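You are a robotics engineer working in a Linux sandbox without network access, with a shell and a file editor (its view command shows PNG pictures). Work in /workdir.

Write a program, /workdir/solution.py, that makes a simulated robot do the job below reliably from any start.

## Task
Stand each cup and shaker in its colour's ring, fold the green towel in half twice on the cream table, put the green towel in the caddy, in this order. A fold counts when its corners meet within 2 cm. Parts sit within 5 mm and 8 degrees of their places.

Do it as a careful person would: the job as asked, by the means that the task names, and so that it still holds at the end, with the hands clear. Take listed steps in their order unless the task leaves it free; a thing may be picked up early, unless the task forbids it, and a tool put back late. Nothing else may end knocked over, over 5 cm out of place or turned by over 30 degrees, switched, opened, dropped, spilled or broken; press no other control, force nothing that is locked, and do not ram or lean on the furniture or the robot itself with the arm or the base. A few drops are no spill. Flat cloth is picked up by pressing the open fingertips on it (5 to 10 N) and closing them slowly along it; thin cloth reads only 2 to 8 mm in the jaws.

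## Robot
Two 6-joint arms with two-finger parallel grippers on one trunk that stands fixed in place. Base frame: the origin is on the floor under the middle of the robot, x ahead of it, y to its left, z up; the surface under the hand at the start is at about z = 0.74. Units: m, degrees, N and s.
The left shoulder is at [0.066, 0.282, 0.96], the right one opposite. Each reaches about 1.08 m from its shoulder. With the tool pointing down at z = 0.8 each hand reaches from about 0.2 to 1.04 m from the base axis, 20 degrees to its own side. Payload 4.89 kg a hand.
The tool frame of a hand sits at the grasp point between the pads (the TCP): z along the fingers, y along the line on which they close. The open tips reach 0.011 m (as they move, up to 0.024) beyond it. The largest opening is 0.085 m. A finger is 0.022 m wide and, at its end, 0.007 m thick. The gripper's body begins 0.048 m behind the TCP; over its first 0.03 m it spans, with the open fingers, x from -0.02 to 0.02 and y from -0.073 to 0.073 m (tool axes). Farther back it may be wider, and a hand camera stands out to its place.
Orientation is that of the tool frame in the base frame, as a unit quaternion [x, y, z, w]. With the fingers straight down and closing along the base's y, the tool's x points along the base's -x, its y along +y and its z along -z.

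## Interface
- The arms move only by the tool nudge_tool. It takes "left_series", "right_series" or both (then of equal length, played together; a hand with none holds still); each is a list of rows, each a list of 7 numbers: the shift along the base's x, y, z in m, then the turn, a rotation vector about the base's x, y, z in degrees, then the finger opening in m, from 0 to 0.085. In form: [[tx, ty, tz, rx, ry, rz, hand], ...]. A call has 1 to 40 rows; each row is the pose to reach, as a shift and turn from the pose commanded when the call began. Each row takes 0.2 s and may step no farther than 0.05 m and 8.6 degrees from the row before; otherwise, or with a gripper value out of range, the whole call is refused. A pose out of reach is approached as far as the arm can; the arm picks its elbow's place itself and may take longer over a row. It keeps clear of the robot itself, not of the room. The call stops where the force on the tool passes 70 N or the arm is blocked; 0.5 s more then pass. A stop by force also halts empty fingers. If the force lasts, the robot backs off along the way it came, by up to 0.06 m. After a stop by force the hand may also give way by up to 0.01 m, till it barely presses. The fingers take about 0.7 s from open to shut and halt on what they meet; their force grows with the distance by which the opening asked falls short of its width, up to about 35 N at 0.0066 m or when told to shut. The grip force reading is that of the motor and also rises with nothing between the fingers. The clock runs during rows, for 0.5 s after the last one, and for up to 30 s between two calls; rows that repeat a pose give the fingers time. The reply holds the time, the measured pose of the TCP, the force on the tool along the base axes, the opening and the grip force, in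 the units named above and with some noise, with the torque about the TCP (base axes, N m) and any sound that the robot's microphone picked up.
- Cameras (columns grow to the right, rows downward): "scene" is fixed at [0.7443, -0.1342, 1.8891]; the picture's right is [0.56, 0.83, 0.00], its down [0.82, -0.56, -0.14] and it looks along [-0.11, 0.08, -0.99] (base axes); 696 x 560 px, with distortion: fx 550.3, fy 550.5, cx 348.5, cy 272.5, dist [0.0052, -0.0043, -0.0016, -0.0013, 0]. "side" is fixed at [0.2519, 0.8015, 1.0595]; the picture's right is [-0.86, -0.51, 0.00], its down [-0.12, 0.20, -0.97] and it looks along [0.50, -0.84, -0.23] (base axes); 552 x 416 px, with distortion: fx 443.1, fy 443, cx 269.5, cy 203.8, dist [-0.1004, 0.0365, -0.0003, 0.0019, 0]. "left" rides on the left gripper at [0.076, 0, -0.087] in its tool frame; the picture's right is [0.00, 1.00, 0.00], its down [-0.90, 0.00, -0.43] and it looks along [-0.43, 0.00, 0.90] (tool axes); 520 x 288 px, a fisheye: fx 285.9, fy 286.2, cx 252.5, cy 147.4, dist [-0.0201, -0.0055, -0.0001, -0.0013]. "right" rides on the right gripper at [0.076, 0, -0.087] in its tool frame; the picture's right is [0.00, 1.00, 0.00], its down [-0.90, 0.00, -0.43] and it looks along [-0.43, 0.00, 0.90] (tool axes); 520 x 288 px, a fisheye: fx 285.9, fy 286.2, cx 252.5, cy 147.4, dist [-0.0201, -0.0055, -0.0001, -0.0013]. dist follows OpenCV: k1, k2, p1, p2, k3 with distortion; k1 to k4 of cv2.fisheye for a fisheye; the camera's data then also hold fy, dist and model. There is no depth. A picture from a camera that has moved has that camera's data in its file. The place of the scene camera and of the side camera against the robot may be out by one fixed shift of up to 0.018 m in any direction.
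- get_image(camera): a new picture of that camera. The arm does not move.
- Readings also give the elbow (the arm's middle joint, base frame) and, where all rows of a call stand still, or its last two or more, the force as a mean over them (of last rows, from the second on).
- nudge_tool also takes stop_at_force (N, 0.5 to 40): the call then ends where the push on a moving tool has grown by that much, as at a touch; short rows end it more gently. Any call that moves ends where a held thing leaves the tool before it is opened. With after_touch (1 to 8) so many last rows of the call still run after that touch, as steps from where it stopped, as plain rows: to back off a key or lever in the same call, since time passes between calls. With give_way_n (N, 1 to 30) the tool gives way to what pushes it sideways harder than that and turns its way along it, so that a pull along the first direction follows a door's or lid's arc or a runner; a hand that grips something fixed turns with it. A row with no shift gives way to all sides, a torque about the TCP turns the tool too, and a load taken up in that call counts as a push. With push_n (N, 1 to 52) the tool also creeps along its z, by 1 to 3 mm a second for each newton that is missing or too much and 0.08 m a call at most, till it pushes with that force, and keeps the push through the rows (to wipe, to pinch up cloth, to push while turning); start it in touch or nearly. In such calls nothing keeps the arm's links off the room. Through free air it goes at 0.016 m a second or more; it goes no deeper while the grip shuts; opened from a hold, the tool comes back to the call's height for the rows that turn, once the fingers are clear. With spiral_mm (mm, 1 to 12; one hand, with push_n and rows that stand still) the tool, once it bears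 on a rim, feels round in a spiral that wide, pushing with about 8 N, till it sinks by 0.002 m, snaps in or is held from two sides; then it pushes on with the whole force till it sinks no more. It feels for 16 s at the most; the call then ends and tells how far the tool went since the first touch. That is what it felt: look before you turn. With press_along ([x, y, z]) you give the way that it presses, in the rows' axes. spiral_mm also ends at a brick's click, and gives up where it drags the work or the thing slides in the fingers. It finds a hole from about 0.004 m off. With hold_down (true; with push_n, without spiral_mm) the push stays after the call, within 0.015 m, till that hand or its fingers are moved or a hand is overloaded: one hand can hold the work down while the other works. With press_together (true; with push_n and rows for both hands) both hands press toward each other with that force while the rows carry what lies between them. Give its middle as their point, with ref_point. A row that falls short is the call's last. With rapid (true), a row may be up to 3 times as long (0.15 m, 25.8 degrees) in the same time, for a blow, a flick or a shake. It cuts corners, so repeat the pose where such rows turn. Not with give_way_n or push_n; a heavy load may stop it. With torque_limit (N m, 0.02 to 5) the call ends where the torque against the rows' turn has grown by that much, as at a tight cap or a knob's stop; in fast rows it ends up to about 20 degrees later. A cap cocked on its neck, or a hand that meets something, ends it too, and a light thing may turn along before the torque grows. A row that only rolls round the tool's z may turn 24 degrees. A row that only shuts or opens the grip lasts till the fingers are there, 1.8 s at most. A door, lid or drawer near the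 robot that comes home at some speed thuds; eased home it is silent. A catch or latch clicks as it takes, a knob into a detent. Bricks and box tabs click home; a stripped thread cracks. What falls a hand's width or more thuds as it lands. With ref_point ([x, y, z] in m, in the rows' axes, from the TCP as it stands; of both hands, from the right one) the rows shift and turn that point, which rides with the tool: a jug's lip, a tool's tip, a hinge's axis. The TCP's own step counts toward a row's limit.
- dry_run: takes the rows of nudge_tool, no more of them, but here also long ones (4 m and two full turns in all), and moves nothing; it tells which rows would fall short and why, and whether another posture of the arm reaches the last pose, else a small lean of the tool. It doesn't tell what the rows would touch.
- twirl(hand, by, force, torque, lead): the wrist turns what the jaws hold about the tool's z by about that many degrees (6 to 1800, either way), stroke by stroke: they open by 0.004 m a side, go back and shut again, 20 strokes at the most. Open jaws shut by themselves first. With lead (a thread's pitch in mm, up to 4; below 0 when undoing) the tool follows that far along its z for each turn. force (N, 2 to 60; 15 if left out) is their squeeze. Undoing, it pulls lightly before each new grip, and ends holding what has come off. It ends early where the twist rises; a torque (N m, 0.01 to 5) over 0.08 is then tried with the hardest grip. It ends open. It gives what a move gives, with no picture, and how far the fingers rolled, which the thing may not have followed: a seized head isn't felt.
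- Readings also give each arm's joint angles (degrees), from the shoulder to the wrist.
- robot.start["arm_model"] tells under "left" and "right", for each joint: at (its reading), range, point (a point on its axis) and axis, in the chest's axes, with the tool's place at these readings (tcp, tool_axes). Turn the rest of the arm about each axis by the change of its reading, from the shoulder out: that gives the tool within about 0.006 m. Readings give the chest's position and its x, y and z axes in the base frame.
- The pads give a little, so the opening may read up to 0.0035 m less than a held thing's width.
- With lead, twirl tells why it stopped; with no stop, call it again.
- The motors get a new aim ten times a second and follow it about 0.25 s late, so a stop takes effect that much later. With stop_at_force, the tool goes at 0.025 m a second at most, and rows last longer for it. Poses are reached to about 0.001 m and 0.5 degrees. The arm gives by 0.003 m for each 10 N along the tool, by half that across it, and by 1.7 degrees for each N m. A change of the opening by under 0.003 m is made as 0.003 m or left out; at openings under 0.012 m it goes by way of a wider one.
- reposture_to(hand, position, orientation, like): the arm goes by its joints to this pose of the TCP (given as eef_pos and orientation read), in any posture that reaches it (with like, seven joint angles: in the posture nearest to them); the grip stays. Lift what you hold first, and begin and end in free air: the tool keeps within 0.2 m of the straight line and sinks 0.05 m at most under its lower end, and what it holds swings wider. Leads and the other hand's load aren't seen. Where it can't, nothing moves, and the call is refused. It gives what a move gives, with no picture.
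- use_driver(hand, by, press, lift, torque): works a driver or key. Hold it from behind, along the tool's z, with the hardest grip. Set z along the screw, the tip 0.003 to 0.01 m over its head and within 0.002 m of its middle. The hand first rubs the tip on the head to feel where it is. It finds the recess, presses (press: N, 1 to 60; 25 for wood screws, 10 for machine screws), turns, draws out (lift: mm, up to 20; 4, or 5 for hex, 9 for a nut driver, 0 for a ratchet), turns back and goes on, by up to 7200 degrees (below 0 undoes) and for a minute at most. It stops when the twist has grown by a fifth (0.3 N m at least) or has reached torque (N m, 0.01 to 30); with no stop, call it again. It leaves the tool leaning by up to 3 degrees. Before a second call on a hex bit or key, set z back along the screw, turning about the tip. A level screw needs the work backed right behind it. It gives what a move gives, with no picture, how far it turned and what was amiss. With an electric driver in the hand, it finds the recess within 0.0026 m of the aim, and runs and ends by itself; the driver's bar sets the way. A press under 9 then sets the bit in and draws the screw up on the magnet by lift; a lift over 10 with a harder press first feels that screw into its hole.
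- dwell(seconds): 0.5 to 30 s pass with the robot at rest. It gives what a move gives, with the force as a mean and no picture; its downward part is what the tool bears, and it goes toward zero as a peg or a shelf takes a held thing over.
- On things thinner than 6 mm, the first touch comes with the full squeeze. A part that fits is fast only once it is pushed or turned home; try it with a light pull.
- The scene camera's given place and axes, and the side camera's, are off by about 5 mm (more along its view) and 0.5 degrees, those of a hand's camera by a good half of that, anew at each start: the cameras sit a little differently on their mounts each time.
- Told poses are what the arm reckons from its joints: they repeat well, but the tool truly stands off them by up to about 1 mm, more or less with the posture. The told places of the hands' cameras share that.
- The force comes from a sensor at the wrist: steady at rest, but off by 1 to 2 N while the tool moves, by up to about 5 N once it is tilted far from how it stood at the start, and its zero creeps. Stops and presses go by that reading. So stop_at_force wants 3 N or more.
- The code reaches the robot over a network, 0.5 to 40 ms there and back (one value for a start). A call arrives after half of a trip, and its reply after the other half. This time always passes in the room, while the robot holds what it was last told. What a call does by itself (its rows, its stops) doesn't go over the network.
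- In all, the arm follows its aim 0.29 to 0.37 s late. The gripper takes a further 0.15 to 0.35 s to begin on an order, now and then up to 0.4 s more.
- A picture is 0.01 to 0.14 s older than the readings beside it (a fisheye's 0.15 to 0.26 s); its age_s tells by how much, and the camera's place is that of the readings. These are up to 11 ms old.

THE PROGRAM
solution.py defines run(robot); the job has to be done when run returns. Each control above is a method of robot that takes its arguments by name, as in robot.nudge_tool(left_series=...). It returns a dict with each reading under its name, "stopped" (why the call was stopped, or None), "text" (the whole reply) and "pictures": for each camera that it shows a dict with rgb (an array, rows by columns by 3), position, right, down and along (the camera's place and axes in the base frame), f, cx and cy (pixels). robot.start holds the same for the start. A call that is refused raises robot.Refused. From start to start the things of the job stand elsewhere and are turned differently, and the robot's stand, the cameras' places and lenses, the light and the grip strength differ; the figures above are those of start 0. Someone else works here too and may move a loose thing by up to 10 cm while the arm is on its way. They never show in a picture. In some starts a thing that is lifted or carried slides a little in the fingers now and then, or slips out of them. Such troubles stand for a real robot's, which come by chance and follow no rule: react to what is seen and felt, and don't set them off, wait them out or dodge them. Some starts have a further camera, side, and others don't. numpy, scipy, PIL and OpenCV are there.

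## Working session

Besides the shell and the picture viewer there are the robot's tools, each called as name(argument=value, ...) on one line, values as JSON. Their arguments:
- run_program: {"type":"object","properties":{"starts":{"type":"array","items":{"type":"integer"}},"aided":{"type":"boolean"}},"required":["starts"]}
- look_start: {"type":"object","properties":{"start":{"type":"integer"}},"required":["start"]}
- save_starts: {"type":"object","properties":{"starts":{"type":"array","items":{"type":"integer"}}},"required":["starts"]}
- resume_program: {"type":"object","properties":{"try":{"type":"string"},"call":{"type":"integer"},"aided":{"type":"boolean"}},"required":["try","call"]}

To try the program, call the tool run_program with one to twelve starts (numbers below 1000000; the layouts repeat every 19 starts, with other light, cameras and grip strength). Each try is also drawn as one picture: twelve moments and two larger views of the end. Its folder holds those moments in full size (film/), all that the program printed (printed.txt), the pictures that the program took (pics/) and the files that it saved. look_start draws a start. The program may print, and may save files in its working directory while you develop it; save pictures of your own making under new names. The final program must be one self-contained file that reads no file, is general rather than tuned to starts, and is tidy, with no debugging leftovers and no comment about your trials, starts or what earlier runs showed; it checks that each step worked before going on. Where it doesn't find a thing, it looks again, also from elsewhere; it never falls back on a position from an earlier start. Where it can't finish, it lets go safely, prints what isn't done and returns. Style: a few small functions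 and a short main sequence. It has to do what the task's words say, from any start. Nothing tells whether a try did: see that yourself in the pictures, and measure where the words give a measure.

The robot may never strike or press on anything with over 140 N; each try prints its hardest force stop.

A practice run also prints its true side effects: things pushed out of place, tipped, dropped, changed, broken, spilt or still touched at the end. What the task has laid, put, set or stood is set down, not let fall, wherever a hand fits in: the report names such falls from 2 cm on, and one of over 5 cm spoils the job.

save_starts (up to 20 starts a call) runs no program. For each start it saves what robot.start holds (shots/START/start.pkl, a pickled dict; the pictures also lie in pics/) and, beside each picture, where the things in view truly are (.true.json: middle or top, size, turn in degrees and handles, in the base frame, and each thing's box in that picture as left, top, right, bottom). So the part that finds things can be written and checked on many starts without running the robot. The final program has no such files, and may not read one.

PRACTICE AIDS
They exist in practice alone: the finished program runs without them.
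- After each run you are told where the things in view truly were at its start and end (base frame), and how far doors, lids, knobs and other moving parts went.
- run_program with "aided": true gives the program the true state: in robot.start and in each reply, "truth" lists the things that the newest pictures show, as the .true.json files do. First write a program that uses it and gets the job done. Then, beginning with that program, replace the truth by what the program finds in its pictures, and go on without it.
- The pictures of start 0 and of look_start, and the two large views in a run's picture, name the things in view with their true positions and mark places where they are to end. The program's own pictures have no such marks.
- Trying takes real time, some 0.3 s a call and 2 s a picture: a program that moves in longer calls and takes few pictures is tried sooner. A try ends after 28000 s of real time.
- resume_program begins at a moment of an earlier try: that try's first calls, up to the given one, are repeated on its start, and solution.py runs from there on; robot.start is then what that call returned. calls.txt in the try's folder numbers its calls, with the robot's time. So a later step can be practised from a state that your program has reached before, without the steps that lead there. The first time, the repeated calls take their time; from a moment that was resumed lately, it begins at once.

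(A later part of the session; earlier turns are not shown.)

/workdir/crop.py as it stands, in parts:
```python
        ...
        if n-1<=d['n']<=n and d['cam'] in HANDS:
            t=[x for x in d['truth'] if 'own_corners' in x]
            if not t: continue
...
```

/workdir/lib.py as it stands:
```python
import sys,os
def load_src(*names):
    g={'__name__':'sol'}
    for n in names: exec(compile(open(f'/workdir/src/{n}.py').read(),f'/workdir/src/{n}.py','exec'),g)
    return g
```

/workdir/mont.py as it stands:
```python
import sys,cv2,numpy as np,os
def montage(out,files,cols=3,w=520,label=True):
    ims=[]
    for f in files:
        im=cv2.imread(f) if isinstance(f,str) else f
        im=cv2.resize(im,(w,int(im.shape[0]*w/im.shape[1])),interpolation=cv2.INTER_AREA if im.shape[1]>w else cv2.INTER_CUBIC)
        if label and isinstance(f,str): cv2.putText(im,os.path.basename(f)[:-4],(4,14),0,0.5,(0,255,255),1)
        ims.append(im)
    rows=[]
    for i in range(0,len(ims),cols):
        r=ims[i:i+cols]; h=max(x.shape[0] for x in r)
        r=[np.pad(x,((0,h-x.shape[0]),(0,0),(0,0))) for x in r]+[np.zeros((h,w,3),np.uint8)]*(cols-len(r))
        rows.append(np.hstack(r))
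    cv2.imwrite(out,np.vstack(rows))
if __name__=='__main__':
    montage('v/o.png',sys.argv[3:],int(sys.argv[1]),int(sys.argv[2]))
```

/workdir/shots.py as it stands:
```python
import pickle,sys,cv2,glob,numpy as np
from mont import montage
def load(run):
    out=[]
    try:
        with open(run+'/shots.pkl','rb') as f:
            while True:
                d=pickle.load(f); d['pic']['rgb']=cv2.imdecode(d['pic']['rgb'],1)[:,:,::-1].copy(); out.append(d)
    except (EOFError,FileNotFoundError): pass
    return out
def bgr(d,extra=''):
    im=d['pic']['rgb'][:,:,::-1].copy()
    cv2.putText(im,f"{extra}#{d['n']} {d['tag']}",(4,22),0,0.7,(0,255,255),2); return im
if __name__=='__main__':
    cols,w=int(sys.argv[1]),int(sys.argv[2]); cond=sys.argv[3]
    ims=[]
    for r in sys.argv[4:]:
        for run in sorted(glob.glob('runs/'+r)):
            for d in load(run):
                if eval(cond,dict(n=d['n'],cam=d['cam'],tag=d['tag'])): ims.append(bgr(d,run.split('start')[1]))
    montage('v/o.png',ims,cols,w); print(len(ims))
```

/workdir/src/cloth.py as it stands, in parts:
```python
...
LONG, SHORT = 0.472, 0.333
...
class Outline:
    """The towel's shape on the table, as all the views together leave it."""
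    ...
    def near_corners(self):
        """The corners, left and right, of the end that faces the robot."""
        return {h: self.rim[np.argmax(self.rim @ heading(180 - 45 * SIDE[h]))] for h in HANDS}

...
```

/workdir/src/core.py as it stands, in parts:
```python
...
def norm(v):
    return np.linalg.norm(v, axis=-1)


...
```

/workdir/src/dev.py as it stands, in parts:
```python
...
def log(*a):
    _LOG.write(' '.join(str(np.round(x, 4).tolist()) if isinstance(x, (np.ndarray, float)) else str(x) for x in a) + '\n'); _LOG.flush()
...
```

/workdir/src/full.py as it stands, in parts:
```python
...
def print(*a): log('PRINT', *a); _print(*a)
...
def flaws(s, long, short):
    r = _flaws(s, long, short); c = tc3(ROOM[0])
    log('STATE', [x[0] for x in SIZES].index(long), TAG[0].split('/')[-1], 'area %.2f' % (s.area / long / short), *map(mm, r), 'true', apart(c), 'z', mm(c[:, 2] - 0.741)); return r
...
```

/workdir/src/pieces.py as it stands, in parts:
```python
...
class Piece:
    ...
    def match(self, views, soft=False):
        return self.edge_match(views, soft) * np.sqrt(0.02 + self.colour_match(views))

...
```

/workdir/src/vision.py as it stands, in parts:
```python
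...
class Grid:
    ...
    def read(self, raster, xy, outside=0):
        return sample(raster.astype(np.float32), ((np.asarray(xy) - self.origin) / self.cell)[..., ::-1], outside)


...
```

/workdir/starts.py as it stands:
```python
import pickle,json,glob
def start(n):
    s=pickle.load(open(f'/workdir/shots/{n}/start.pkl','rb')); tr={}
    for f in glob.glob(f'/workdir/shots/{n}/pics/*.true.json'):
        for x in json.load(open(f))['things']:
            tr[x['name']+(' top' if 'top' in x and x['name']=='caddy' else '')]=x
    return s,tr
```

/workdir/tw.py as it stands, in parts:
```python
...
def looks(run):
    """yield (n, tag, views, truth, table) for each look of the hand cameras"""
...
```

```bash
cd /workdir && python3 shots.py 4 500 "tag.startswith('T') and 400<=n<=620 and (cam!='scene' or 'short' in tag)" '028_start73'; grep -E ' pic ' runs/028_start73/log.txt | awk -F'#' '{split($2,a," "); if (a[1]>=400 && a[1]<=640) print}' | cut -c1-170
```

```text
20
#400 pic left T [[0.76, -0.095, 0.744], [0.396, -0.073, 0.741], [0.42, 0.094, 0.741], [0.744, 0.103, 0.747]] 0.66
#401 pic right T [[0.76, -0.095, 0.744], [0.396, -0.073, 0.741], [0.42, 0.094, 0.741], [0.744, 0.103, 0.747]] 0.66
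#404 pic scene T/find_towel [[0.76, -0.095, 0.744], [0.396, -0.073, 0.741], [0.42, 0.094, 0.741], [0.744, 0.103, 0.747]] 0.66
#407 pic left T/find_towel [[0.76, -0.095, 0.744], [0.396, -0.073, 0.741], [0.42, 0.094, 0.741], [0.744, 0.103, 0.747]] 0.66
#408 pic right T/find_towel [[0.76, -0.095, 0.744], [0.396, -0.073, 0.741], [0.42, 0.094, 0.741], [0.744, 0.103, 0.747]] 0.66
#423 pic left T/take_diagonal/take_tail [[0.47, -0.43, 0.961], [0.459, -0.258, 0.741], [0.436, -0.101, 0.744], [0.446, -0.428, 0.742]] 0.21
#435 pic scene T/take_diagonal [[0.47, -0.167, 0.963], [0.465, 0.175, 0.839], [0.491, 0.268, 0.82], [0.467, 0.033, 0.76]] 0.15
#446 pic right T/take_diagonal/take_tail [[0.481, 0.136, 0.745], [0.488, 0.43, 0.842], [0.496, 0.424, 0.811], [0.458, 0.351, 0.742]] 0.18
#453 pic right T/take_diagonal/take_tail [[0.506, 0.108, 0.741], [0.489, 0.423, 0.837], [0.492, 0.421, 0.808], [0.486, 0.338, 0.749]] 0.16
#460 pic right T/take_diagonal/take_tail [[0.507, 0.11, 0.741], [0.492, 0.416, 0.837], [0.494, 0.424, 0.81], [0.459, 0.35, 0.741]] 0.17
#471 pic scene T/take_diagonal [[0.464, -0.212, 0.953], [0.464, 0.185, 0.838], [0.493, 0.282, 0.818], [0.439, 0.041, 0.772]] 0.13
#481 pic left T/take_diagonal/take_tail [[0.464, -0.46, 0.96], [0.45, -0.227, 0.741], [0.402, -0.01, 0.741], [0.471, -0.331, 0.741]] 0.23
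#488 pic left T/take_diagonal/take_tail [[0.464, -0.46, 0.96], [0.436, -0.187, 0.741], [0.439, -0.063, 0.749], [0.459, -0.317, 0.741]] 0.18
#500 pic scene T/take_diagonal [[0.464, -0.21, 0.953], [0.474, 0.201, 0.889], [0.495, 0.288, 0.883], [0.448, 0.025, 0.753]] 0.16
#510 pic right T/take_diagonal/take_tail [[0.463, 0.093, 0.741], [0.489, 0.416, 0.883], [0.503, 0.468, 0.89], [0.503, 0.302, 0.744]] 0.23
#522 pic scene T/take_diagonal [[0.469, -0.205, 0.967], [0.473, 0.225, 0.887], [0.497, 0.307, 0.894], [0.472, -0.017, 0.768]] 0.16
#532 pic scene T/find_towel [[0.531, 0.002, 0.783], [0.478, 0.18, 0.741], [0.493, 0.287, 0.748], [0.487, -0.059, 0.751]] 0.23
#535 pic left T/find_towel [[0.531, 0.002, 0.783], [0.478, 0.18, 0.741], [0.493, 0.287, 0.748], [0.487, -0.059, 0.751]] 0.23
#536 pic right T/find_towel [[0.531, 0.002, 0.783], [0.478, 0.18, 0.741], [0.493, 0.287, 0.748], [0.487, -0.059, 0.751]] 0.23
#551 pic right T/take_diagonal/take_tail [[0.529, 0.045, 0.741], [0.489, 0.42, 0.867], [0.476, 0.458, 0.956], [0.529, 0.095, 0.747]] 0.27
#558 pic right T/take_diagonal/take_tail [[0.567, 0.048, 0.741], [0.488, 0.417, 0.866], [0.475, 0.459, 0.957], [0.442, 0.089, 0.75]] 0.31
#565 pic right T/take_diagonal/take_tail [[0.577, 0.064, 0.741], [0.488, 0.418, 0.867], [0.475, 0.458, 0.956], [0.442, 0.09, 0.746]] 0.32
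#576 pic scene T/take_diagonal [[0.459, -0.23, 0.942], [0.473, 0.201, 0.861], [0.467, 0.316, 0.956], [0.411, -0.085, 0.741]] 0.16
#581 pic scene T/take_short_edge [[0.419, -0.23, 0.772], [0.5, 0.206, 0.741], [0.428, 0.316, 0.787], [0.655, -0.081, 0.743]] 0.44
#587 pic left T/take_short_edge [[0.419, -0.23, 0.772], [0.5, 0.202, 0.741], [0.411, 0.311, 0.748], [0.655, -0.082, 0.743]] 0.5
#599 pic scene T [[0.515, -0.121, 0.972], [0.541, 0.188, 0.747], [0.404, 0.251, 0.748], [0.525, 0.174, 0.954]] 0.21
#608 pic left T [[0.81, -0.114, 0.741], [0.453, 0.12, 0.742], [0.399, 0.211, 0.741], [0.838, 0.173, 0.744]] 0.64
#609 pic right T [[0.81, -0.114, 0.741], [0.453, 0.12, 0.742], [0.399, 0.211, 0.741], [0.838, 0.173, 0.744]] 0.64
#625 pic left T [[0.381, -0.021, 0.756], [0.777, 0.02, 0.75], [0.767, 0.139, 0.743], [0.395, 0.166, 0.741]] 0.63
#626 pic right T [[0.381, -0.021, 0.756], [0.777, 0.02, 0.75], [0.767, 0.139, 0.743], [0.395, 0.166, 0.741]] 0.63
```

View /workdir/v/o.png

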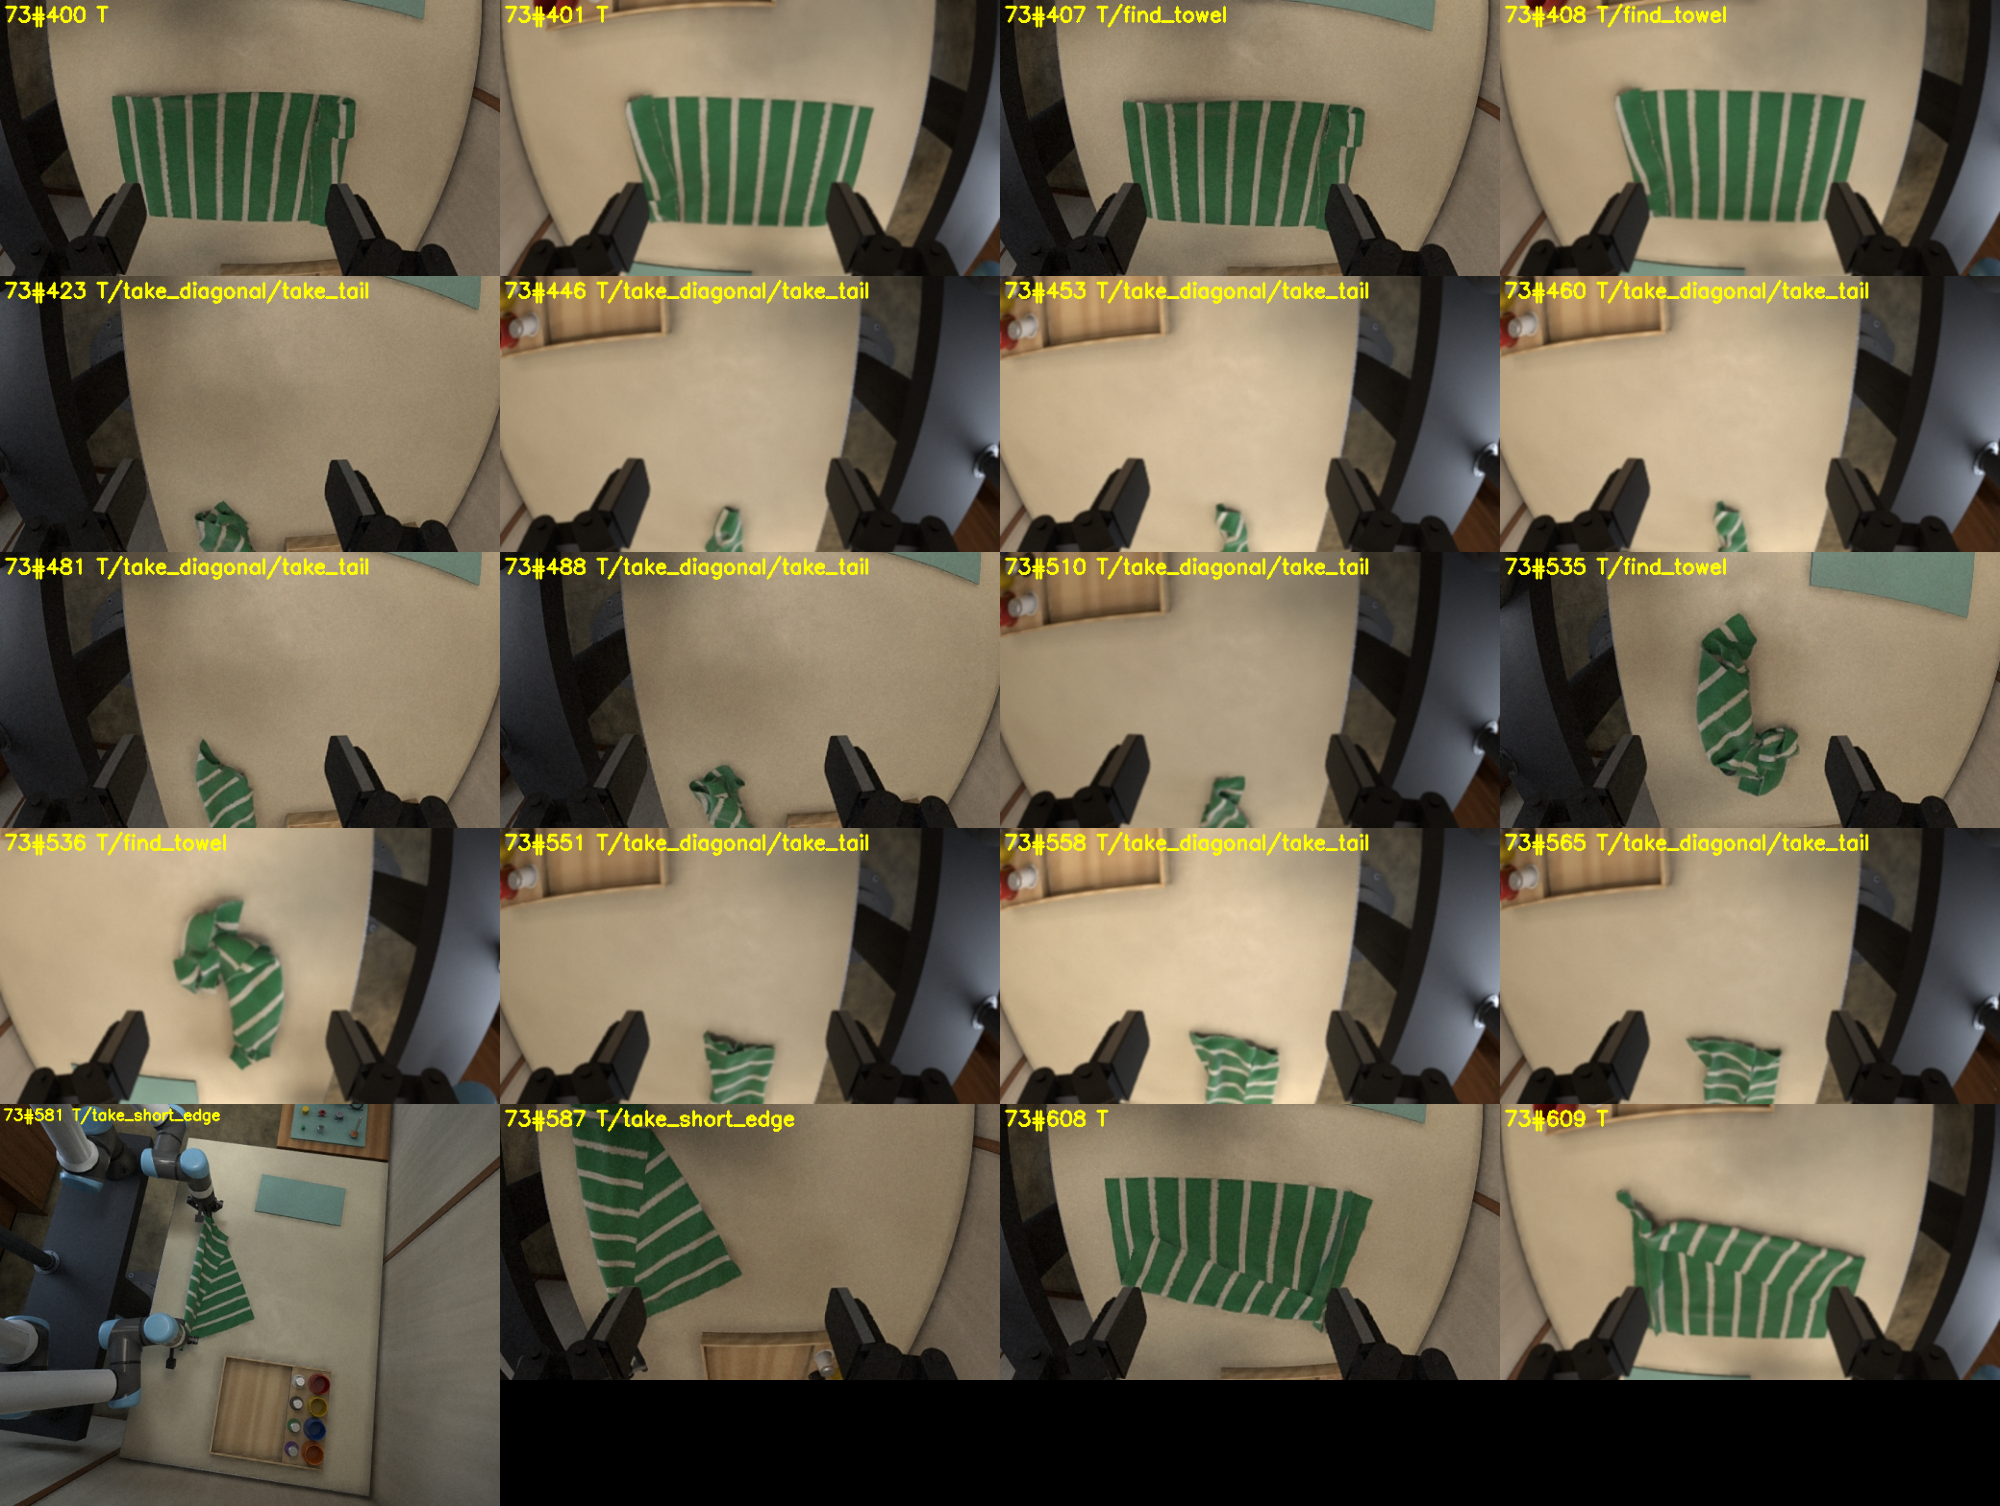

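```bash
cd /workdir && python3 - <<'E'
from shots import *
ims=[]
for s,hi in ((64,345),(71,320),(75,361)):
    D=[d for d in load(f'runs/028_start{s}') if d['tag'].startswith('T') and d['n']<=hi and 'find_towel' not in d['tag']]
    row=[]
    for d in D:
        im=d['pic']['rgb'][:,:,::-1].copy()
        if d['cam']=='scene': im=cv2.resize(im[110:470,110:570],None,fx=1.5,fy=1.5)
        cv2.putText(im,f"{s}#{d['n']} {d['tag'].split('/')[-1]}",(4,22),0,0.7,(0,255,255),2); row.append(im)
        t=[x for x in d['truth'] if 'own_corners' in x]
        print(s,d['n'],d['cam'],t[0]['own_corners'] if t else None)
    ims+=row
montage('v/o.png',ims,5,400); print(len(ims))
E
```

```text
64 269 right [[0.406, 0.465, 0.741], [0.427, 0.034, 0.741], [0.401, 0.138, 0.742], [0.391, 0.445, 0.914]]
64 280 scene [[0.469, 0.173, 0.741], [0.444, -0.236, 0.941], [0.442, -0.129, 0.914], [0.422, 0.309, 0.925]]
64 285 scene [[0.614, 0.168, 0.744], [0.421, -0.235, 0.77], [0.425, -0.128, 0.743], [0.403, 0.308, 0.751]]
64 290 right [[0.618, 0.184, 0.745], [0.415, -0.177, 0.741], [0.401, -0.092, 0.741], [0.406, 0.311, 0.75]]
64 301 scene [[0.518, -0.086, 0.948], [0.353, -0.083, 0.741], [0.393, -0.047, 0.741], [0.503, 0.188, 0.947]]
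64 310 left [[0.777, -0.082, 0.75], [0.406, -0.118, 0.741], [0.392, 0.212, 0.741], [0.785, 0.19, 0.741]]
64 311 right [[0.777, -0.082, 0.75], [0.406, -0.118, 0.741], [0.392, 0.212, 0.741], [0.785, 0.19, 0.741]]
64 327 left [[0.386, -0.119, 0.743], [0.76, -0.125, 0.743], [0.759, 0.206, 0.742], [0.398, 0.214, 0.747]]
64 328 right [[0.386, -0.119, 0.743], [0.76, -0.125, 0.743], [0.759, 0.206, 0.742], [0.398, 0.214, 0.747]]
64 338 scene [[0.272, 0.092, 0.774], [0.294, 0.069, 0.77], [0.535, 0.3, 0.771], [0.513, 0.314, 0.773]]
64 342 scene [[0.355, 0.003, 0.745], [0.361, 0.002, 0.741], [0.6, 0.239, 0.741], [0.591, 0.24, 0.748]]
64 343 left [[0.355, 0.003, 0.745], [0.361, 0.002, 0.741], [0.6, 0.239, 0.741], [0.591, 0.24, 0.748]]
64 344 right [[0.355, 0.003, 0.745], [0.361, 0.002, 0.741], [0.6, 0.239, 0.741], [0.591, 0.24, 0.748]]
71 253 right [[0.479, 0.401, 0.762], [0.389, 0.101, 0.741], [0.461, 0.121, 0.743], [0.432, 0.433, 0.915]]
71 265 scene [[0.498, 0.121, 0.741], [0.461, -0.23, 0.919], [0.512, -0.147, 0.797], [0.429, 0.211, 0.91]]
71 275 left [[0.485, -0.135, 0.745], [0.464, -0.437, 0.916], [0.513, -0.419, 0.785], [0.437, -0.058, 0.741]]
71 287 scene [[0.502, 0.099, 0.741], [0.457, -0.246, 0.921], [0.509, -0.166, 0.794], [0.472, 0.245, 0.965]]
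71 292 scene [[0.634, 0.099, 0.742], [0.426, -0.247, 0.751], [0.575, -0.166, 0.744], [0.435, 0.246, 0.794]]
71 297 right [[0.641, 0.112, 0.741], [0.445, -0.223, 0.741], [0.572, -0.157, 0.744], [0.436, 0.245, 0.794]]
71 308 scene [[0.504, -0.148, 0.947], [0.454, -0.184, 0.741], [0.54, -0.172, 0.741], [0.522, 0.141, 0.994]]
71 318 left [[0.779, -0.145, 0.741], [0.385, -0.136, 0.741], [0.434, -0.015, 0.744], [0.819, 0.151, 0.741]]
71 319 right [[0.779, -0.145, 0.741], [0.385, -0.136, 0.741], [0.434, -0.015, 0.744], [0.819, 0.151, 0.741]]
75 310 left [[0.531, -0.127, 0.747], [0.489, -0.436, 0.785], [0.437, -0.457, 0.942], [0.445, -0.15, 0.75]]
75 317 left [[0.527, -0.108, 0.749], [0.497, -0.438, 0.787], [0.437, -0.458, 0.941], [0.449, -0.146, 0.753]]
75 328 scene [[0.452, 0.228, 0.968], [0.471, -0.199, 0.787], [0.464, -0.269, 0.944], [0.472, 0.051, 0.741]]
75 333 scene [[0.431, 0.228, 0.797], [0.573, -0.197, 0.741], [0.444, -0.269, 0.774], [0.632, 0.04, 0.743]]
75 338 right [[0.431, 0.228, 0.798], [0.569, -0.192, 0.741], [0.393, -0.264, 0.795], [0.632, 0.043, 0.743]]
75 349 scene [[0.534, 0.108, 0.999], [0.49, -0.204, 0.745], [0.361, -0.243, 0.751], [0.515, -0.197, 0.946]]
75 359 left [[0.836, 0.09, 0.758], [0.41, -0.045, 0.745], [0.385, -0.206, 0.741], [0.846, -0.183, 0.742]]
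75 360 right [[0.836, 0.09, 0.758], [0.41, -0.045, 0.745], [0.385, -0.206, 0.741], [0.846, -0.183, 0.742]]
30
```

View /workdir/v/o.png

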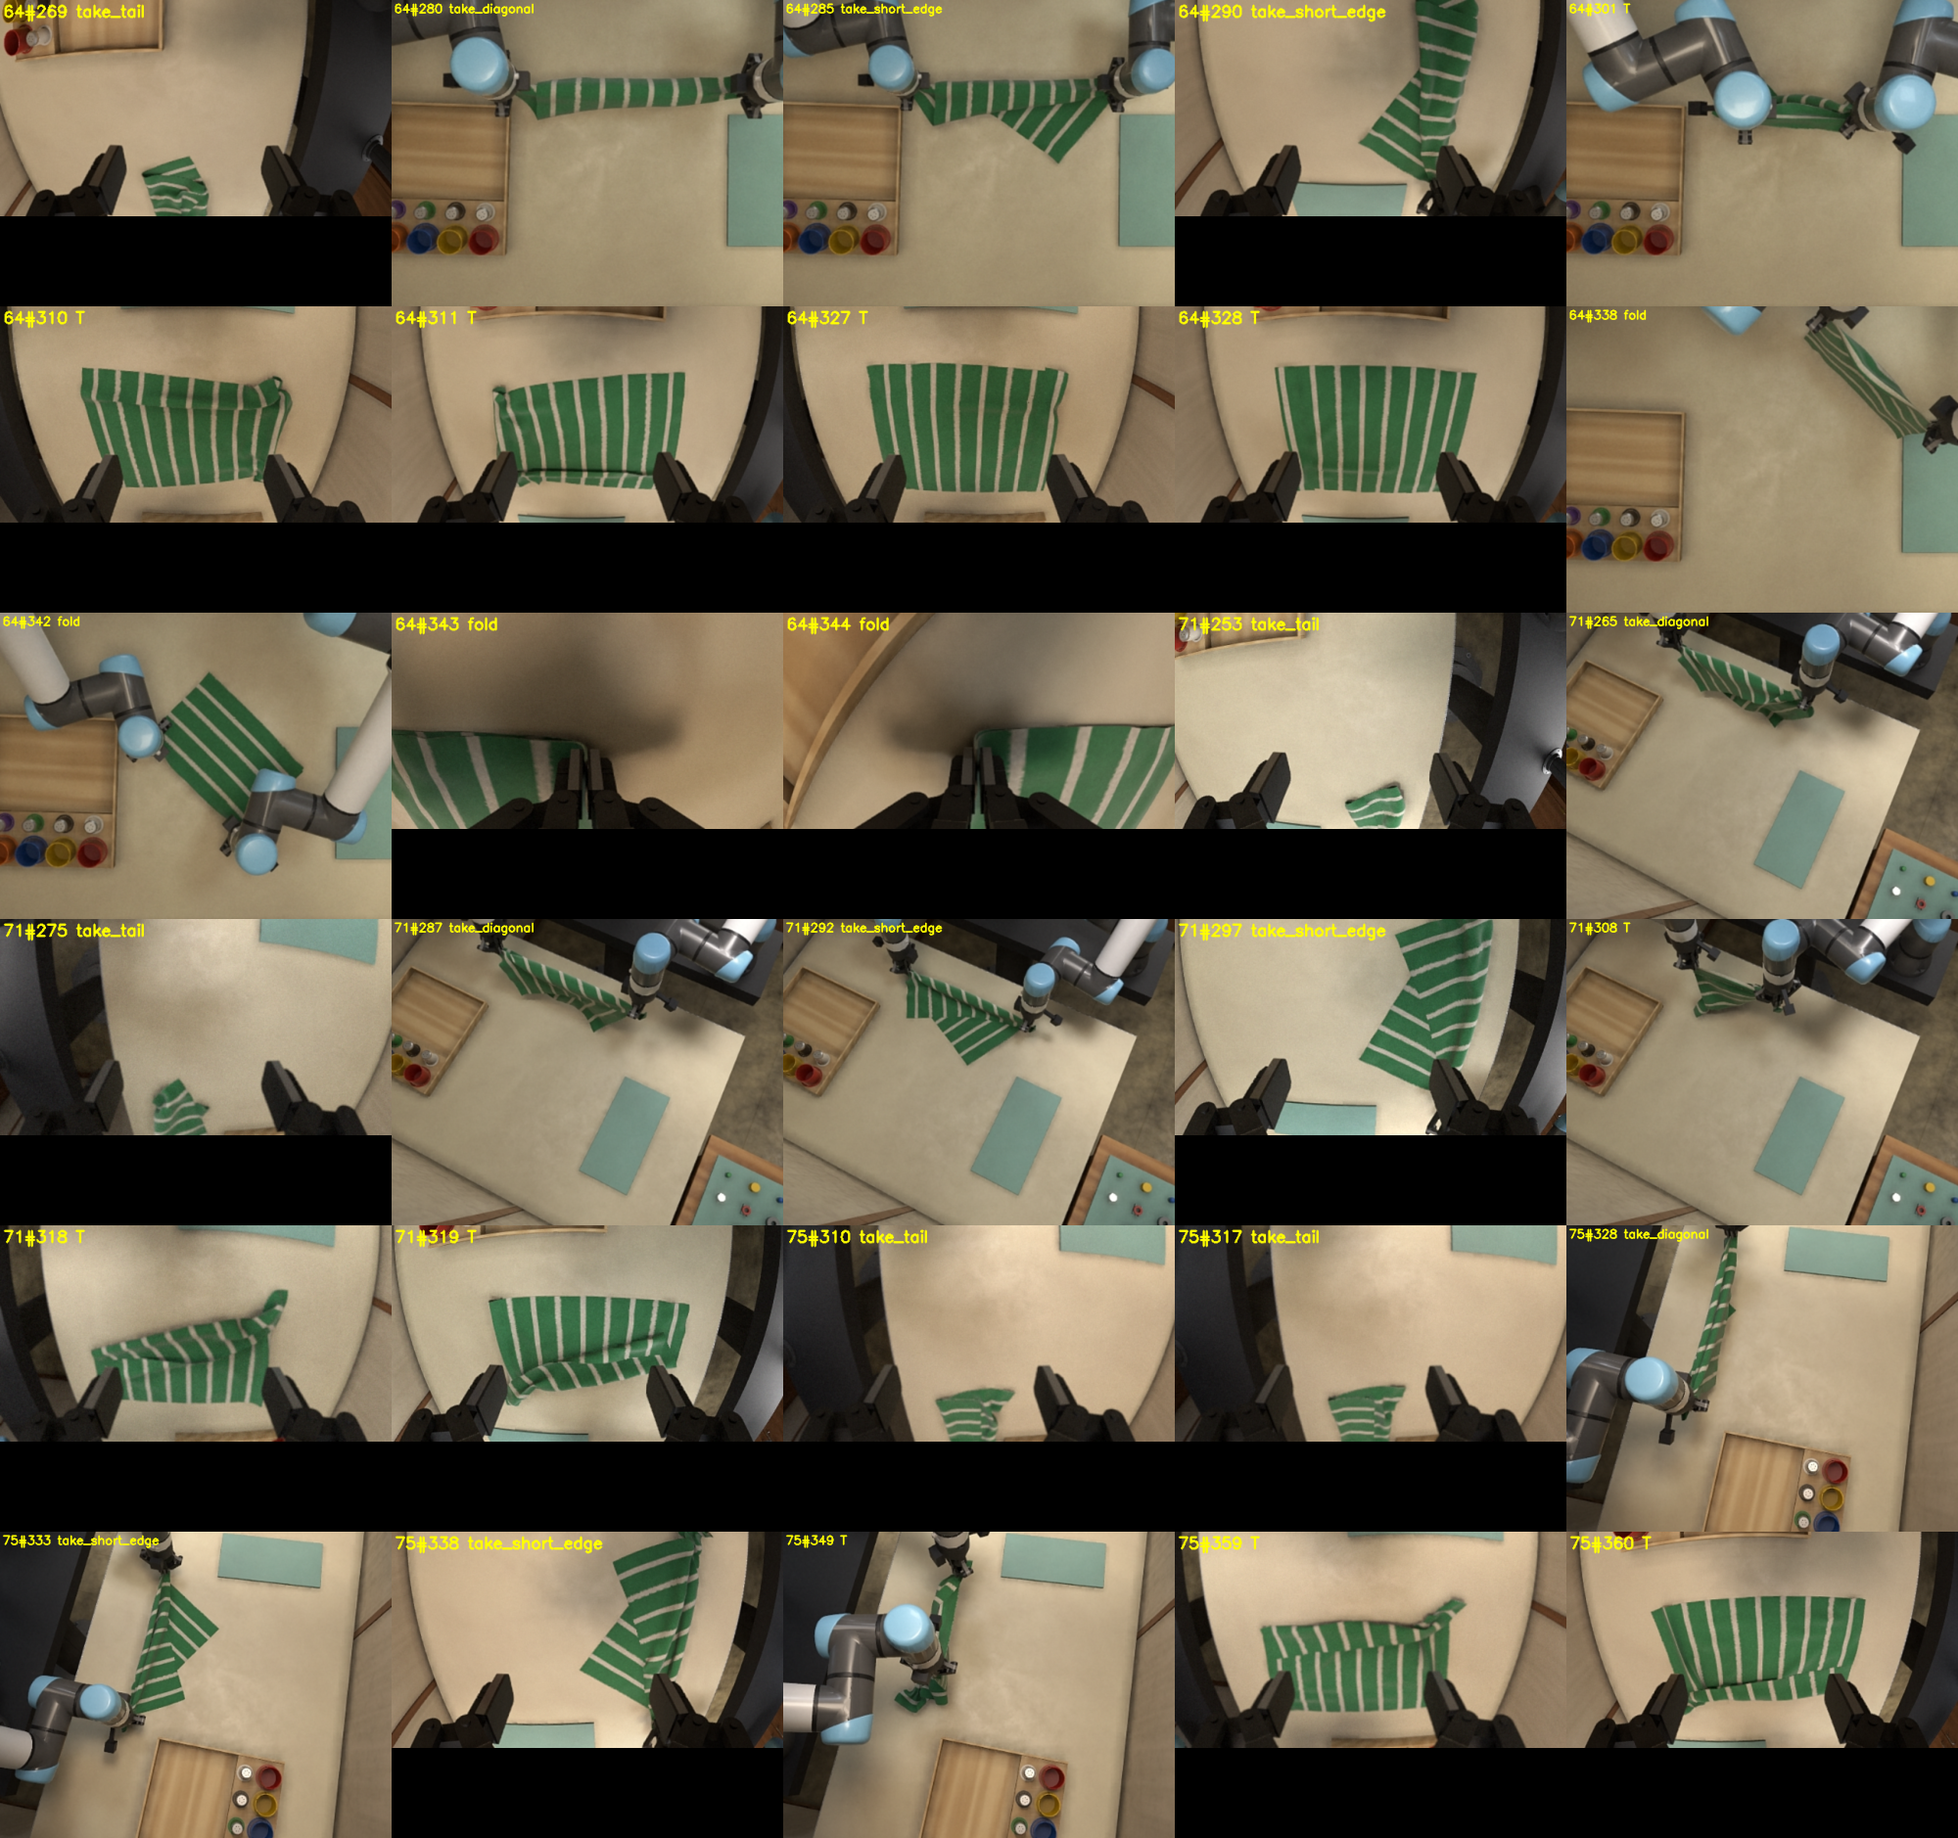

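```bash
cd /workdir && cat tu.py | head -30; cat > t_width.py <<'E'
from tw import *
import re
for g in sys.argv[1:]:
  for run in sorted(glob.glob('runs/'+g)):
    L=open(run+'/log.txt').read().split('\n')
    first=[];arm=False
    for l in L:
        if l.startswith('==') and l.split()[1].endswith('take_short_edge'): arm=True
        m=re.match(r'#(\d+) pic right T \[',l)
        if m and arm: first.append(int(m.group(1))); arm=False
    for n,tag,cams,views,tr,T in looks(run):
        if n in first:
            o=Outline(views(),T); t=o.near_corners(); c=np.array(tr['green towel']['own_corners'])
            e=min(((0,3),(1,2)),key=lambda e:c[list(e),0].mean())
            x0=(t['left'][0]+t['right'][0])/2
            w=[np.ptp(o.points[abs(o.points[:,0]-x0-d)<0.004,1]) if (abs(o.points[:,0]-x0-d)<0.004).any() else 0 for d in (0.05,0.15,0.25,0.33)]
            g_,e_=o.flaws(LONG,SHORT)
            nxt=[l for l in L[[i for i,l in enumerate(L) if l.startswith('#%d '%n)][0]:] if l.startswith(('STATE 0','PRINT','MISHAP'))][:3]
            print(run[5:].ljust(12),n,'near %3.0f true %3.0f'%(1e3*norm(t['left']-t['right']),1e3*norm(c[e[0]]-c[e[1]])),'w',np.round(1e3*np.array(w)).astype(int),'area %.2f'%(o.area/LONG/SHORT),'->',[re.search(r'area ([\d.]+)',l).group(1) if 'area' in l else l[-12:] for l in nxt])
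E
python3 t_width.py '027_*' '028_*' | sort -k4,4n
```

```text
import numpy as np,cv2,pickle,glob,time,sys
from lib import load_src
from shots import load
from mont import montage
import os
globals().update({k:v for k,v in load_src(*os.environ.get('SRC','core vision pieces').split()).items() if k!='__name__'})
np.set_printoptions(precision=1,suppress=True,linewidth=220)
NAMES = {'red cup': 'red picnic cup', 'yellow cup': 'yellow picnic cup', 'blue cup': 'blue picnic cup', 'orange cup': 'orange picnic cup',
         'white shaker': 'salt shaker', 'black shaker': 'pepper shaker', 'green shaker': 'herb shaker', 'purple shaker': 'spice shaker'}
def q_of(d,h): r=d['read']; return pose_of(np.array(r[h+'_eef_pos']),Rot.from_quat(r[h+'_orientation']),min(r[h+'_width'],0.085))
def truth(D): return {x['name']+(' top' if 'top' in x and x['name']=='caddy' else ''):x for d in D for x in d['truth'] or []}
def draw(v,pieces,k=1.5):
    im=cv2.resize(v.picture['rgb'][:,:,::-1],None,fx=k,fy=k)
    for p in pieces:
        if p is None: continue
        c,s=p.outlines(v)
        for x in c[s]: cv2.circle(im,tuple(np.round((x+.5)*k-.5).astype(int).tolist()),0,(255,0,255),-1)
    return im
028_start62  515 near 125 true 181 w [142 186 170 166] area 0.46 -> ['es in a heap', '0.83', '0.89']
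028_start71  319 near 144 true 131 w [164 194 218 226] area 0.55 -> ['es in a heap', '0.87', '0.85']
028_start73  609 near 200 true 106 w [210 228 246 240] area 0.63 -> ['0.62', '0.77', '0.89']
027_start13  116 near 214 true 130 w [228 242 250 254] area 0.66 -> ['es in a heap']
028_start75  360 near 240 true 163 w [246 248 246 232] area 0.69 -> ['0.63', '0.69', '0.65']
028_start61  768 near 244 true 236 w [268 282 238 246] area 0.73 -> []
028_start65  480 near 248 true 284 w [288 300 268 252] area 0.78 -> ['0.86', '0.90', ' do not meet']
028_start62  579 near 260 true 250 w [288 326 310 300] area 0.84 -> ['0.83', '0.89', '0.88']
028_start73  330 near 268 true 204 w [268 260 260 262] area 0.70 -> ['0.71', '0.62', '0.70']
028_start59  436 near 273 true 232 w [280 254 236 212] area 0.63 -> ['0.67', '0.67', '0.72']
028_start61  445 near 274 true 261 w [282 294 296 292] area 0.82 -> ['0.81', '0.87', '0.89']
028_start64  547 near 274 true 250 w [290 252 220 220] area 0.67 -> ['0.83', '0.87', ' do not meet']
028_start71  674 near 299 true 310 w [322 326 318 294] area 0.80 -> []
028_start71  383 near 304 true 319 w [314 288 294 314] area 0.81 -> ['0.87', '0.85', '0.89']
028_start67  530 near 308 true 300 w [298 280 256 220] area 0.72 -> ['0.82', '0.87', '0.86']
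028_start57  326 near 316 true 323 w [322 330 330 318] area 0.86 -> ['0.86', '0.88', ' do not meet']
028_start57  752 near 323 true 330 w [334 324 302 278] area 0.80 -> []
028_start67  686 near 324 true 321 w [332 332 326 320] area 0.92 -> ['0.85', '0.88', '0.88']
028_start65  762 near 326 true 331 w [332 320 298 272] area 0.86 -> []
028_start70  491 near 326 true 331 w [318 278 272 272] area 0.76 -> ['0.78', '0.84', '0.87']
028_start57  604 near 327 true 306 w [338 332 330 330] area 0.91 -> ['0.85', '0.88', '0.89']
028_start71  542 near 327 true 311 w [338 338 336 326] area 0.96 -> ['0.86', '0.85', '0.88']
028_start64  311 near 328 true 330 w [318 294 268 248] area 0.77 -> ['0.87', 'PRINT Done.', '0.83']
027_start3   72 near 329 true 334 w [334 334 328 328] area 0.92 -> ['0.88']
028_start64  671 near 330 true 332 w [328 314 292 278] area 0.85 -> ['0.88']
028_start67  365 near 330 true 336 w [334 336 332 326] area 0.88 -> ['0.90', 'PRINT Done.', '0.82']
028_start69  522 near 330 true 336 w [332 330 334 334] area 0.94 -> ['0.89', ' do not meet', 'l is tangled']
028_start70  716 near 330 true 334 w [332 324 290 274] area 0.84 -> ['0.89']
027_start4   84 near 332 true 336 w [332 328 322 312] area 0.89 -> ['0.87']
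028_start61  611 near 332 true 335 w [336 336 334 324] area 0.95 -> ['0.87', '0.88', ' do not meet']
028_start65  628 near 332 true 317 w [336 332 330 328] area 0.89 -> ['0.87', '0.86', '0.87']
028_start69  392 near 332 true 337 w [328 330 328 320] area 0.92 -> ['0.88', ' do not meet', '0.89']
028_start70  283 near 332 true 336 w [332 330 328 326] area 0.92 -> ['0.88', ' do not meet', 'on their way']
028_start75  625 near 332 true 318 w [334 336 332 326] area 0.94 -> ['0.85', '0.89', '0.86']
027_start1   68 near 333 true 338 w [334 334 332 328] area 0.93 -> ['0.89', ' do not meet']
027_start18  81 near 333 true 337 w [322 292 270 250] area 0.79 -> ['0.87', ' do not meet']
027_start5   68 near 333 true 336 w [336 336 330 330] area 0.89 -> ['0.90', '0.69', '0.85']
028_start59  569 near 333 true 337 w [336 336 334 318] area 0.92 -> ['0.88', ' do not meet', 'owel slipped']
027_start9   67 near 334 true 336 w [336 336 334 330] area 0.97 -> ['0.90', ' do not meet']
028_start59  271 near 334 true 338 w [336 334 330 298] area 0.87 -> ['0.89', 'PRINT Done.', '0.67']
028_start75  495 near 334 true 334 w [332 328 316 302] area 0.85 -> ['0.87', ' do not meet', '0.85']
028_start61  295 near 335 true 337 w [334 334 330 326] area 0.91 -> ['0.88', '0.90', ' do not meet']
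028_start62  350 near 335 true 338 w [336 334 328 328] area 0.90 -> ['0.90', 'PRINT Done.', 'es in a heap']
027_start15  71 near 336 true 338 w [330 330 328 324] area 0.91 -> ['0.88']
027_start6   69 near 336 true 337 w [336 334 328 310] area 0.88 -> ['0.90', ' do not meet']
028_start65  331 near 336 true 337 w [334 334 330 320] area 0.88 -> ['0.90', '0.88', ' do not meet']
027_start11  74 near 337 true 337 w [340 332 326 320] area 0.88 -> ['0.89', '0.69', '0.89']
027_start17  69 near 340 true 338 w [336 334 332 330] area 0.96 -> ['0.90']
027_start0   67 near 343 true 336 w [336 326 324 310] area 0.87 -> ['0.89']
028_start57  472 near 470 true 295 w [246 356   0   0] area 0.46 -> ['0.40', '0.67', '0.77']
```

```bash
cd /workdir && cat src/px.py; cat starts.py | head -20; cat hooks.py; python3 - <<'E'
from starts import start
import numpy as np
for n in range(19):
    s,t=start(n)
    T=t if isinstance(t,dict) else {x['name']:x for x in t}
    names=list(T)
    if n==0: print(names)
    cad=[v for k,v in T.items() if k.startswith('caddy')][0]
    c=np.array(cad.get('centre',cad.get('top')))[:2]
    lane=c[1]+0.42
    P=[np.array(v.get('centre',v.get('top')))[:2] for k,v in T.items() if 'cup' in k or 'shaker' in k]
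    print(n,np.round(c,2),'lane %.2f'%lane,'pieces dy from lane',sorted(np.round([p[1]-lane for p in P],2).tolist()))
E
```

```text
def mm(x): return np.round(1e3 * np.asarray(x)).astype(int).tolist()
def variant():
    for k in range(1000):
        try: os.close(os.open(f'/workdir/claim/{k}', os.O_CREAT | os.O_EXCL)); return k
        except FileExistsError: pass
LAST = {}
def BEFORE_RELEASE(room, way):
    t = TAG[0]; tag('T held'); room.pictures(*HANDS); TAG[0] = t; LAST.update(tcp={h: room.at[h].copy() for h in HANDS}, held=tc3(room), way=way)
def report(room):
    c = tc3(room); out = []
    for h in HANDS:
        q = LAST['tcp'][h]; f = lambda p: mm(np.append(turned(p[:2] - q[:2], -LAST['way']) * (1, -SIDE[h]), p[2] - 0.741))
        out += [h] + [(int(k), f(LAST['held'][k]), f(c[k])) for k in range(4) if norm(LAST['held'][k, :2] - q[:2]) < 0.09]
    log('LANDED', *out)
def apart(c): return mm([norm(c[i] - c[j]) for i, j in ((0, 1), (2, 3), (0, 3), (1, 2), (0, 2), (1, 3))])
def state(room, spot, folds):
    tag('T look'); o = look_at_towel(room, spot); c = tc3(room)
    log('STATE', folds, 'area %.2f' % (o.area / np.prod(SIZES[folds])), *map(mm, o.flaws(*SIZES[folds])), 'true', apart(c) if folds else errs(c[:, :2])[0], 'z', mm(c[:, 2] - 0.741)); TAG[0] = 'T'
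    return o
import pickle,json,glob
def start(n):
    s=pickle.load(open(f'/workdir/shots/{n}/start.pkl','rb')); tr={}
    for f in glob.glob(f'/workdir/shots/{n}/pics/*.true.json'):
        for x in json.load(open(f))['things']:
            tr[x['name']+(' top' if 'top' in x and x['name']=='caddy' else '')]=x
    return s,tr
exec(open('/workdir/hook0.py').read())
def run(robot):
    global look_at_towel, outline_in
    room=Room(robot); locate_caddy(room); room.placed={p.name for p in PIECES}; TAG[0]='T'; board=room.board.copy(); y=lane(room)
    SH=[(LONG-0.054,SHORT),0,None]
    _lat=look_at_towel
    def look_at_towel(room,xy,hands=HANDS):
        try: _lat(room,xy,hands)
        except Mishap: pass
        room.board=board
        o=O(np.array(xy),SH[0],SH[1],room.table); c=np.array(xy)+np.array([turned(np.array(SH[0])*k/2,SH[1]) for k in ((1,1),(-1,1),(-1,-1),(1,-1))])
        room.robot.note=lambda o:None
        room.robot.truth['green towel']=dict(own_corners=at_height(c,0.741).tolist()); return o
    _l=Room.look; Room.look=lambda s,*c:_l(s)*len(c)
    _ld=fold
    def ld(room,o,folds):
        SH[:]=[SIZES[folds+1],(45,90)[folds]]; return _ld(room,o,folds)
    globals()['fold']=ld; _sp=spread; globals()['spread']=lambda room:np.array([0.62,y])
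    _cs=check_stowed
    def cs(room):
        oi=outline_in; globals()['outline_in']=lambda *a:O(room.caddy.world(COMPARTMENT),SIZES[2],90,room.table); _cs(room); globals()['outline_in']=oi
    globals()['check_stowed']=cs
    put_towel_away(room)
    _print(room.reply['t']); 
    globals()['find_towel']=lambda room:O(room.caddy.world(COMPARTMENT),SIZES[2],90,room.table)
    for v in range(4):
        PEEL[0]=v; NESTED[0]=True; SH[:]=[(0.2,0.2),45]
        try: room.grip(HANDS,0.08); pinch_a_tip(room,find_towel(room)); take_diagonal(room)
        except Mishap as e: _print(e)
    [_print('   ',b) for b in BAD[:8]]; os.system("grep -E 'laid|STATE|PEEL|PRINT' log.txt")
['red picnic cup', 'yellow picnic cup', 'blue picnic cup', 'orange picnic cup', 'salt shaker', 'pepper shaker', 'herb shaker', 'spice shaker', 'green towel', 'cream table', 'caddy top', 'cup board', 'caddy', 'green outlet valve']
0 [ 0.64 -0.43] lane -0.01 pieces dy from lane [0.22, 0.28, 0.32, 0.33, 0.36, 0.39, 0.4, 0.4, 0.4]
1 [ 0.64 -0.43] lane -0.01 pieces dy from lane [0.28, 0.31, 0.31, 0.32, 0.36, 0.37, 0.39, 0.4, 0.4]
2 [ 0.59 -0.53] lane -0.11 pieces dy from lane [0.32, 0.35, 0.36, 0.36, 0.39, 0.43, 0.43, 0.44, 0.45]
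3 [ 0.64 -0.53] lane -0.11 pieces dy from lane [0.22, 0.22, 0.32, 0.33, 0.36, 0.4, 0.4, 0.45, 0.45]
4 [ 0.64 -0.53] lane -0.11 pieces dy from lane [0.21, 0.23, 0.23, 0.32, 0.36, 0.38, 0.4, 0.4, 0.4]
5 [ 0.64 -0.43] lane -0.01 pieces dy from lane [0.22, 0.23, 0.3, 0.36, 0.36, 0.38, 0.42, 0.46, 0.46]
6 [ 0.64 -0.58] lane -0.16 pieces dy from lane [0.28, 0.32, 0.36, 0.37, 0.38, 0.39, 0.42, 0.44]
7 [ 0.59 -0.38] lane 0.04 pieces dy from lane [0.23, 0.29, 0.33, 0.35, 0.36, 0.39, 0.4, 0.43, 0.45]
8 [ 0.64 -0.43] lane -0.01 pieces dy from lane [0.23, 0.3, 0.32, 0.32, 0.36, 0.38, 0.4, 0.42, 0.45]
9 [ 0.59 -0.38] lane 0.04 pieces dy from lane [0.3, 0.3, 0.3, 0.33, 0.35, 0.38, 0.39, 0.42, 0.43]
10 [ 0.59 -0.38] lane 0.04 pieces dy from lane [0.23, 0.28, 0.32, 0.34, 0.36, 0.4, 0.4, 0.4, 0.43]
11 [ 0.69 -0.38] lane 0.04 pieces dy from lane [0.22, 0.33, 0.34, 0.34, 0.36, 0.4, 0.4, 0.43, 0.44]
12 [ 0.69 -0.48] lane -0.06 pieces dy from lane [0.23, 0.3, 0.31, 0.31, 0.36, 0.4, 0.4, 0.42, 0.46]
13 [ 0.74 -0.58] lane -0.16 pieces dy from lane [0.25, 0.29, 0.29, 0.33, 0.33, 0.35, 0.35, 0.38, 0.46]
14 [ 0.69 -0.43] lane -0.01 pieces dy from lane [0.27, 0.29, 0.31, 0.34, 0.34, 0.35, 0.39, 0.39, 0.44]
15 [ 0.59 -0.58] lane -0.16 pieces dy from lane [0.22, 0.3, 0.34, 0.34, 0.36, 0.4, 0.4, 0.4, 0.44]
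16 [ 0.69 -0.38] lane 0.04 pieces dy from lane [0.28, 0.3, 0.32, 0.34, 0.36, 0.4, 0.4, 0.43, 0.43]
17 [ 0.59 -0.48] lane -0.06 pieces dy from lane [0.23, 0.29, 0.3, 0.3, 0.32, 0.36, 0.4, 0.4, 0.42]
18 [ 0.64 -0.48] lane -0.06 pieces dy from lane [0.24, 0.3, 0.32, 0.34, 0.36, 0.4, 0.41, 0.41, 0.43]
```

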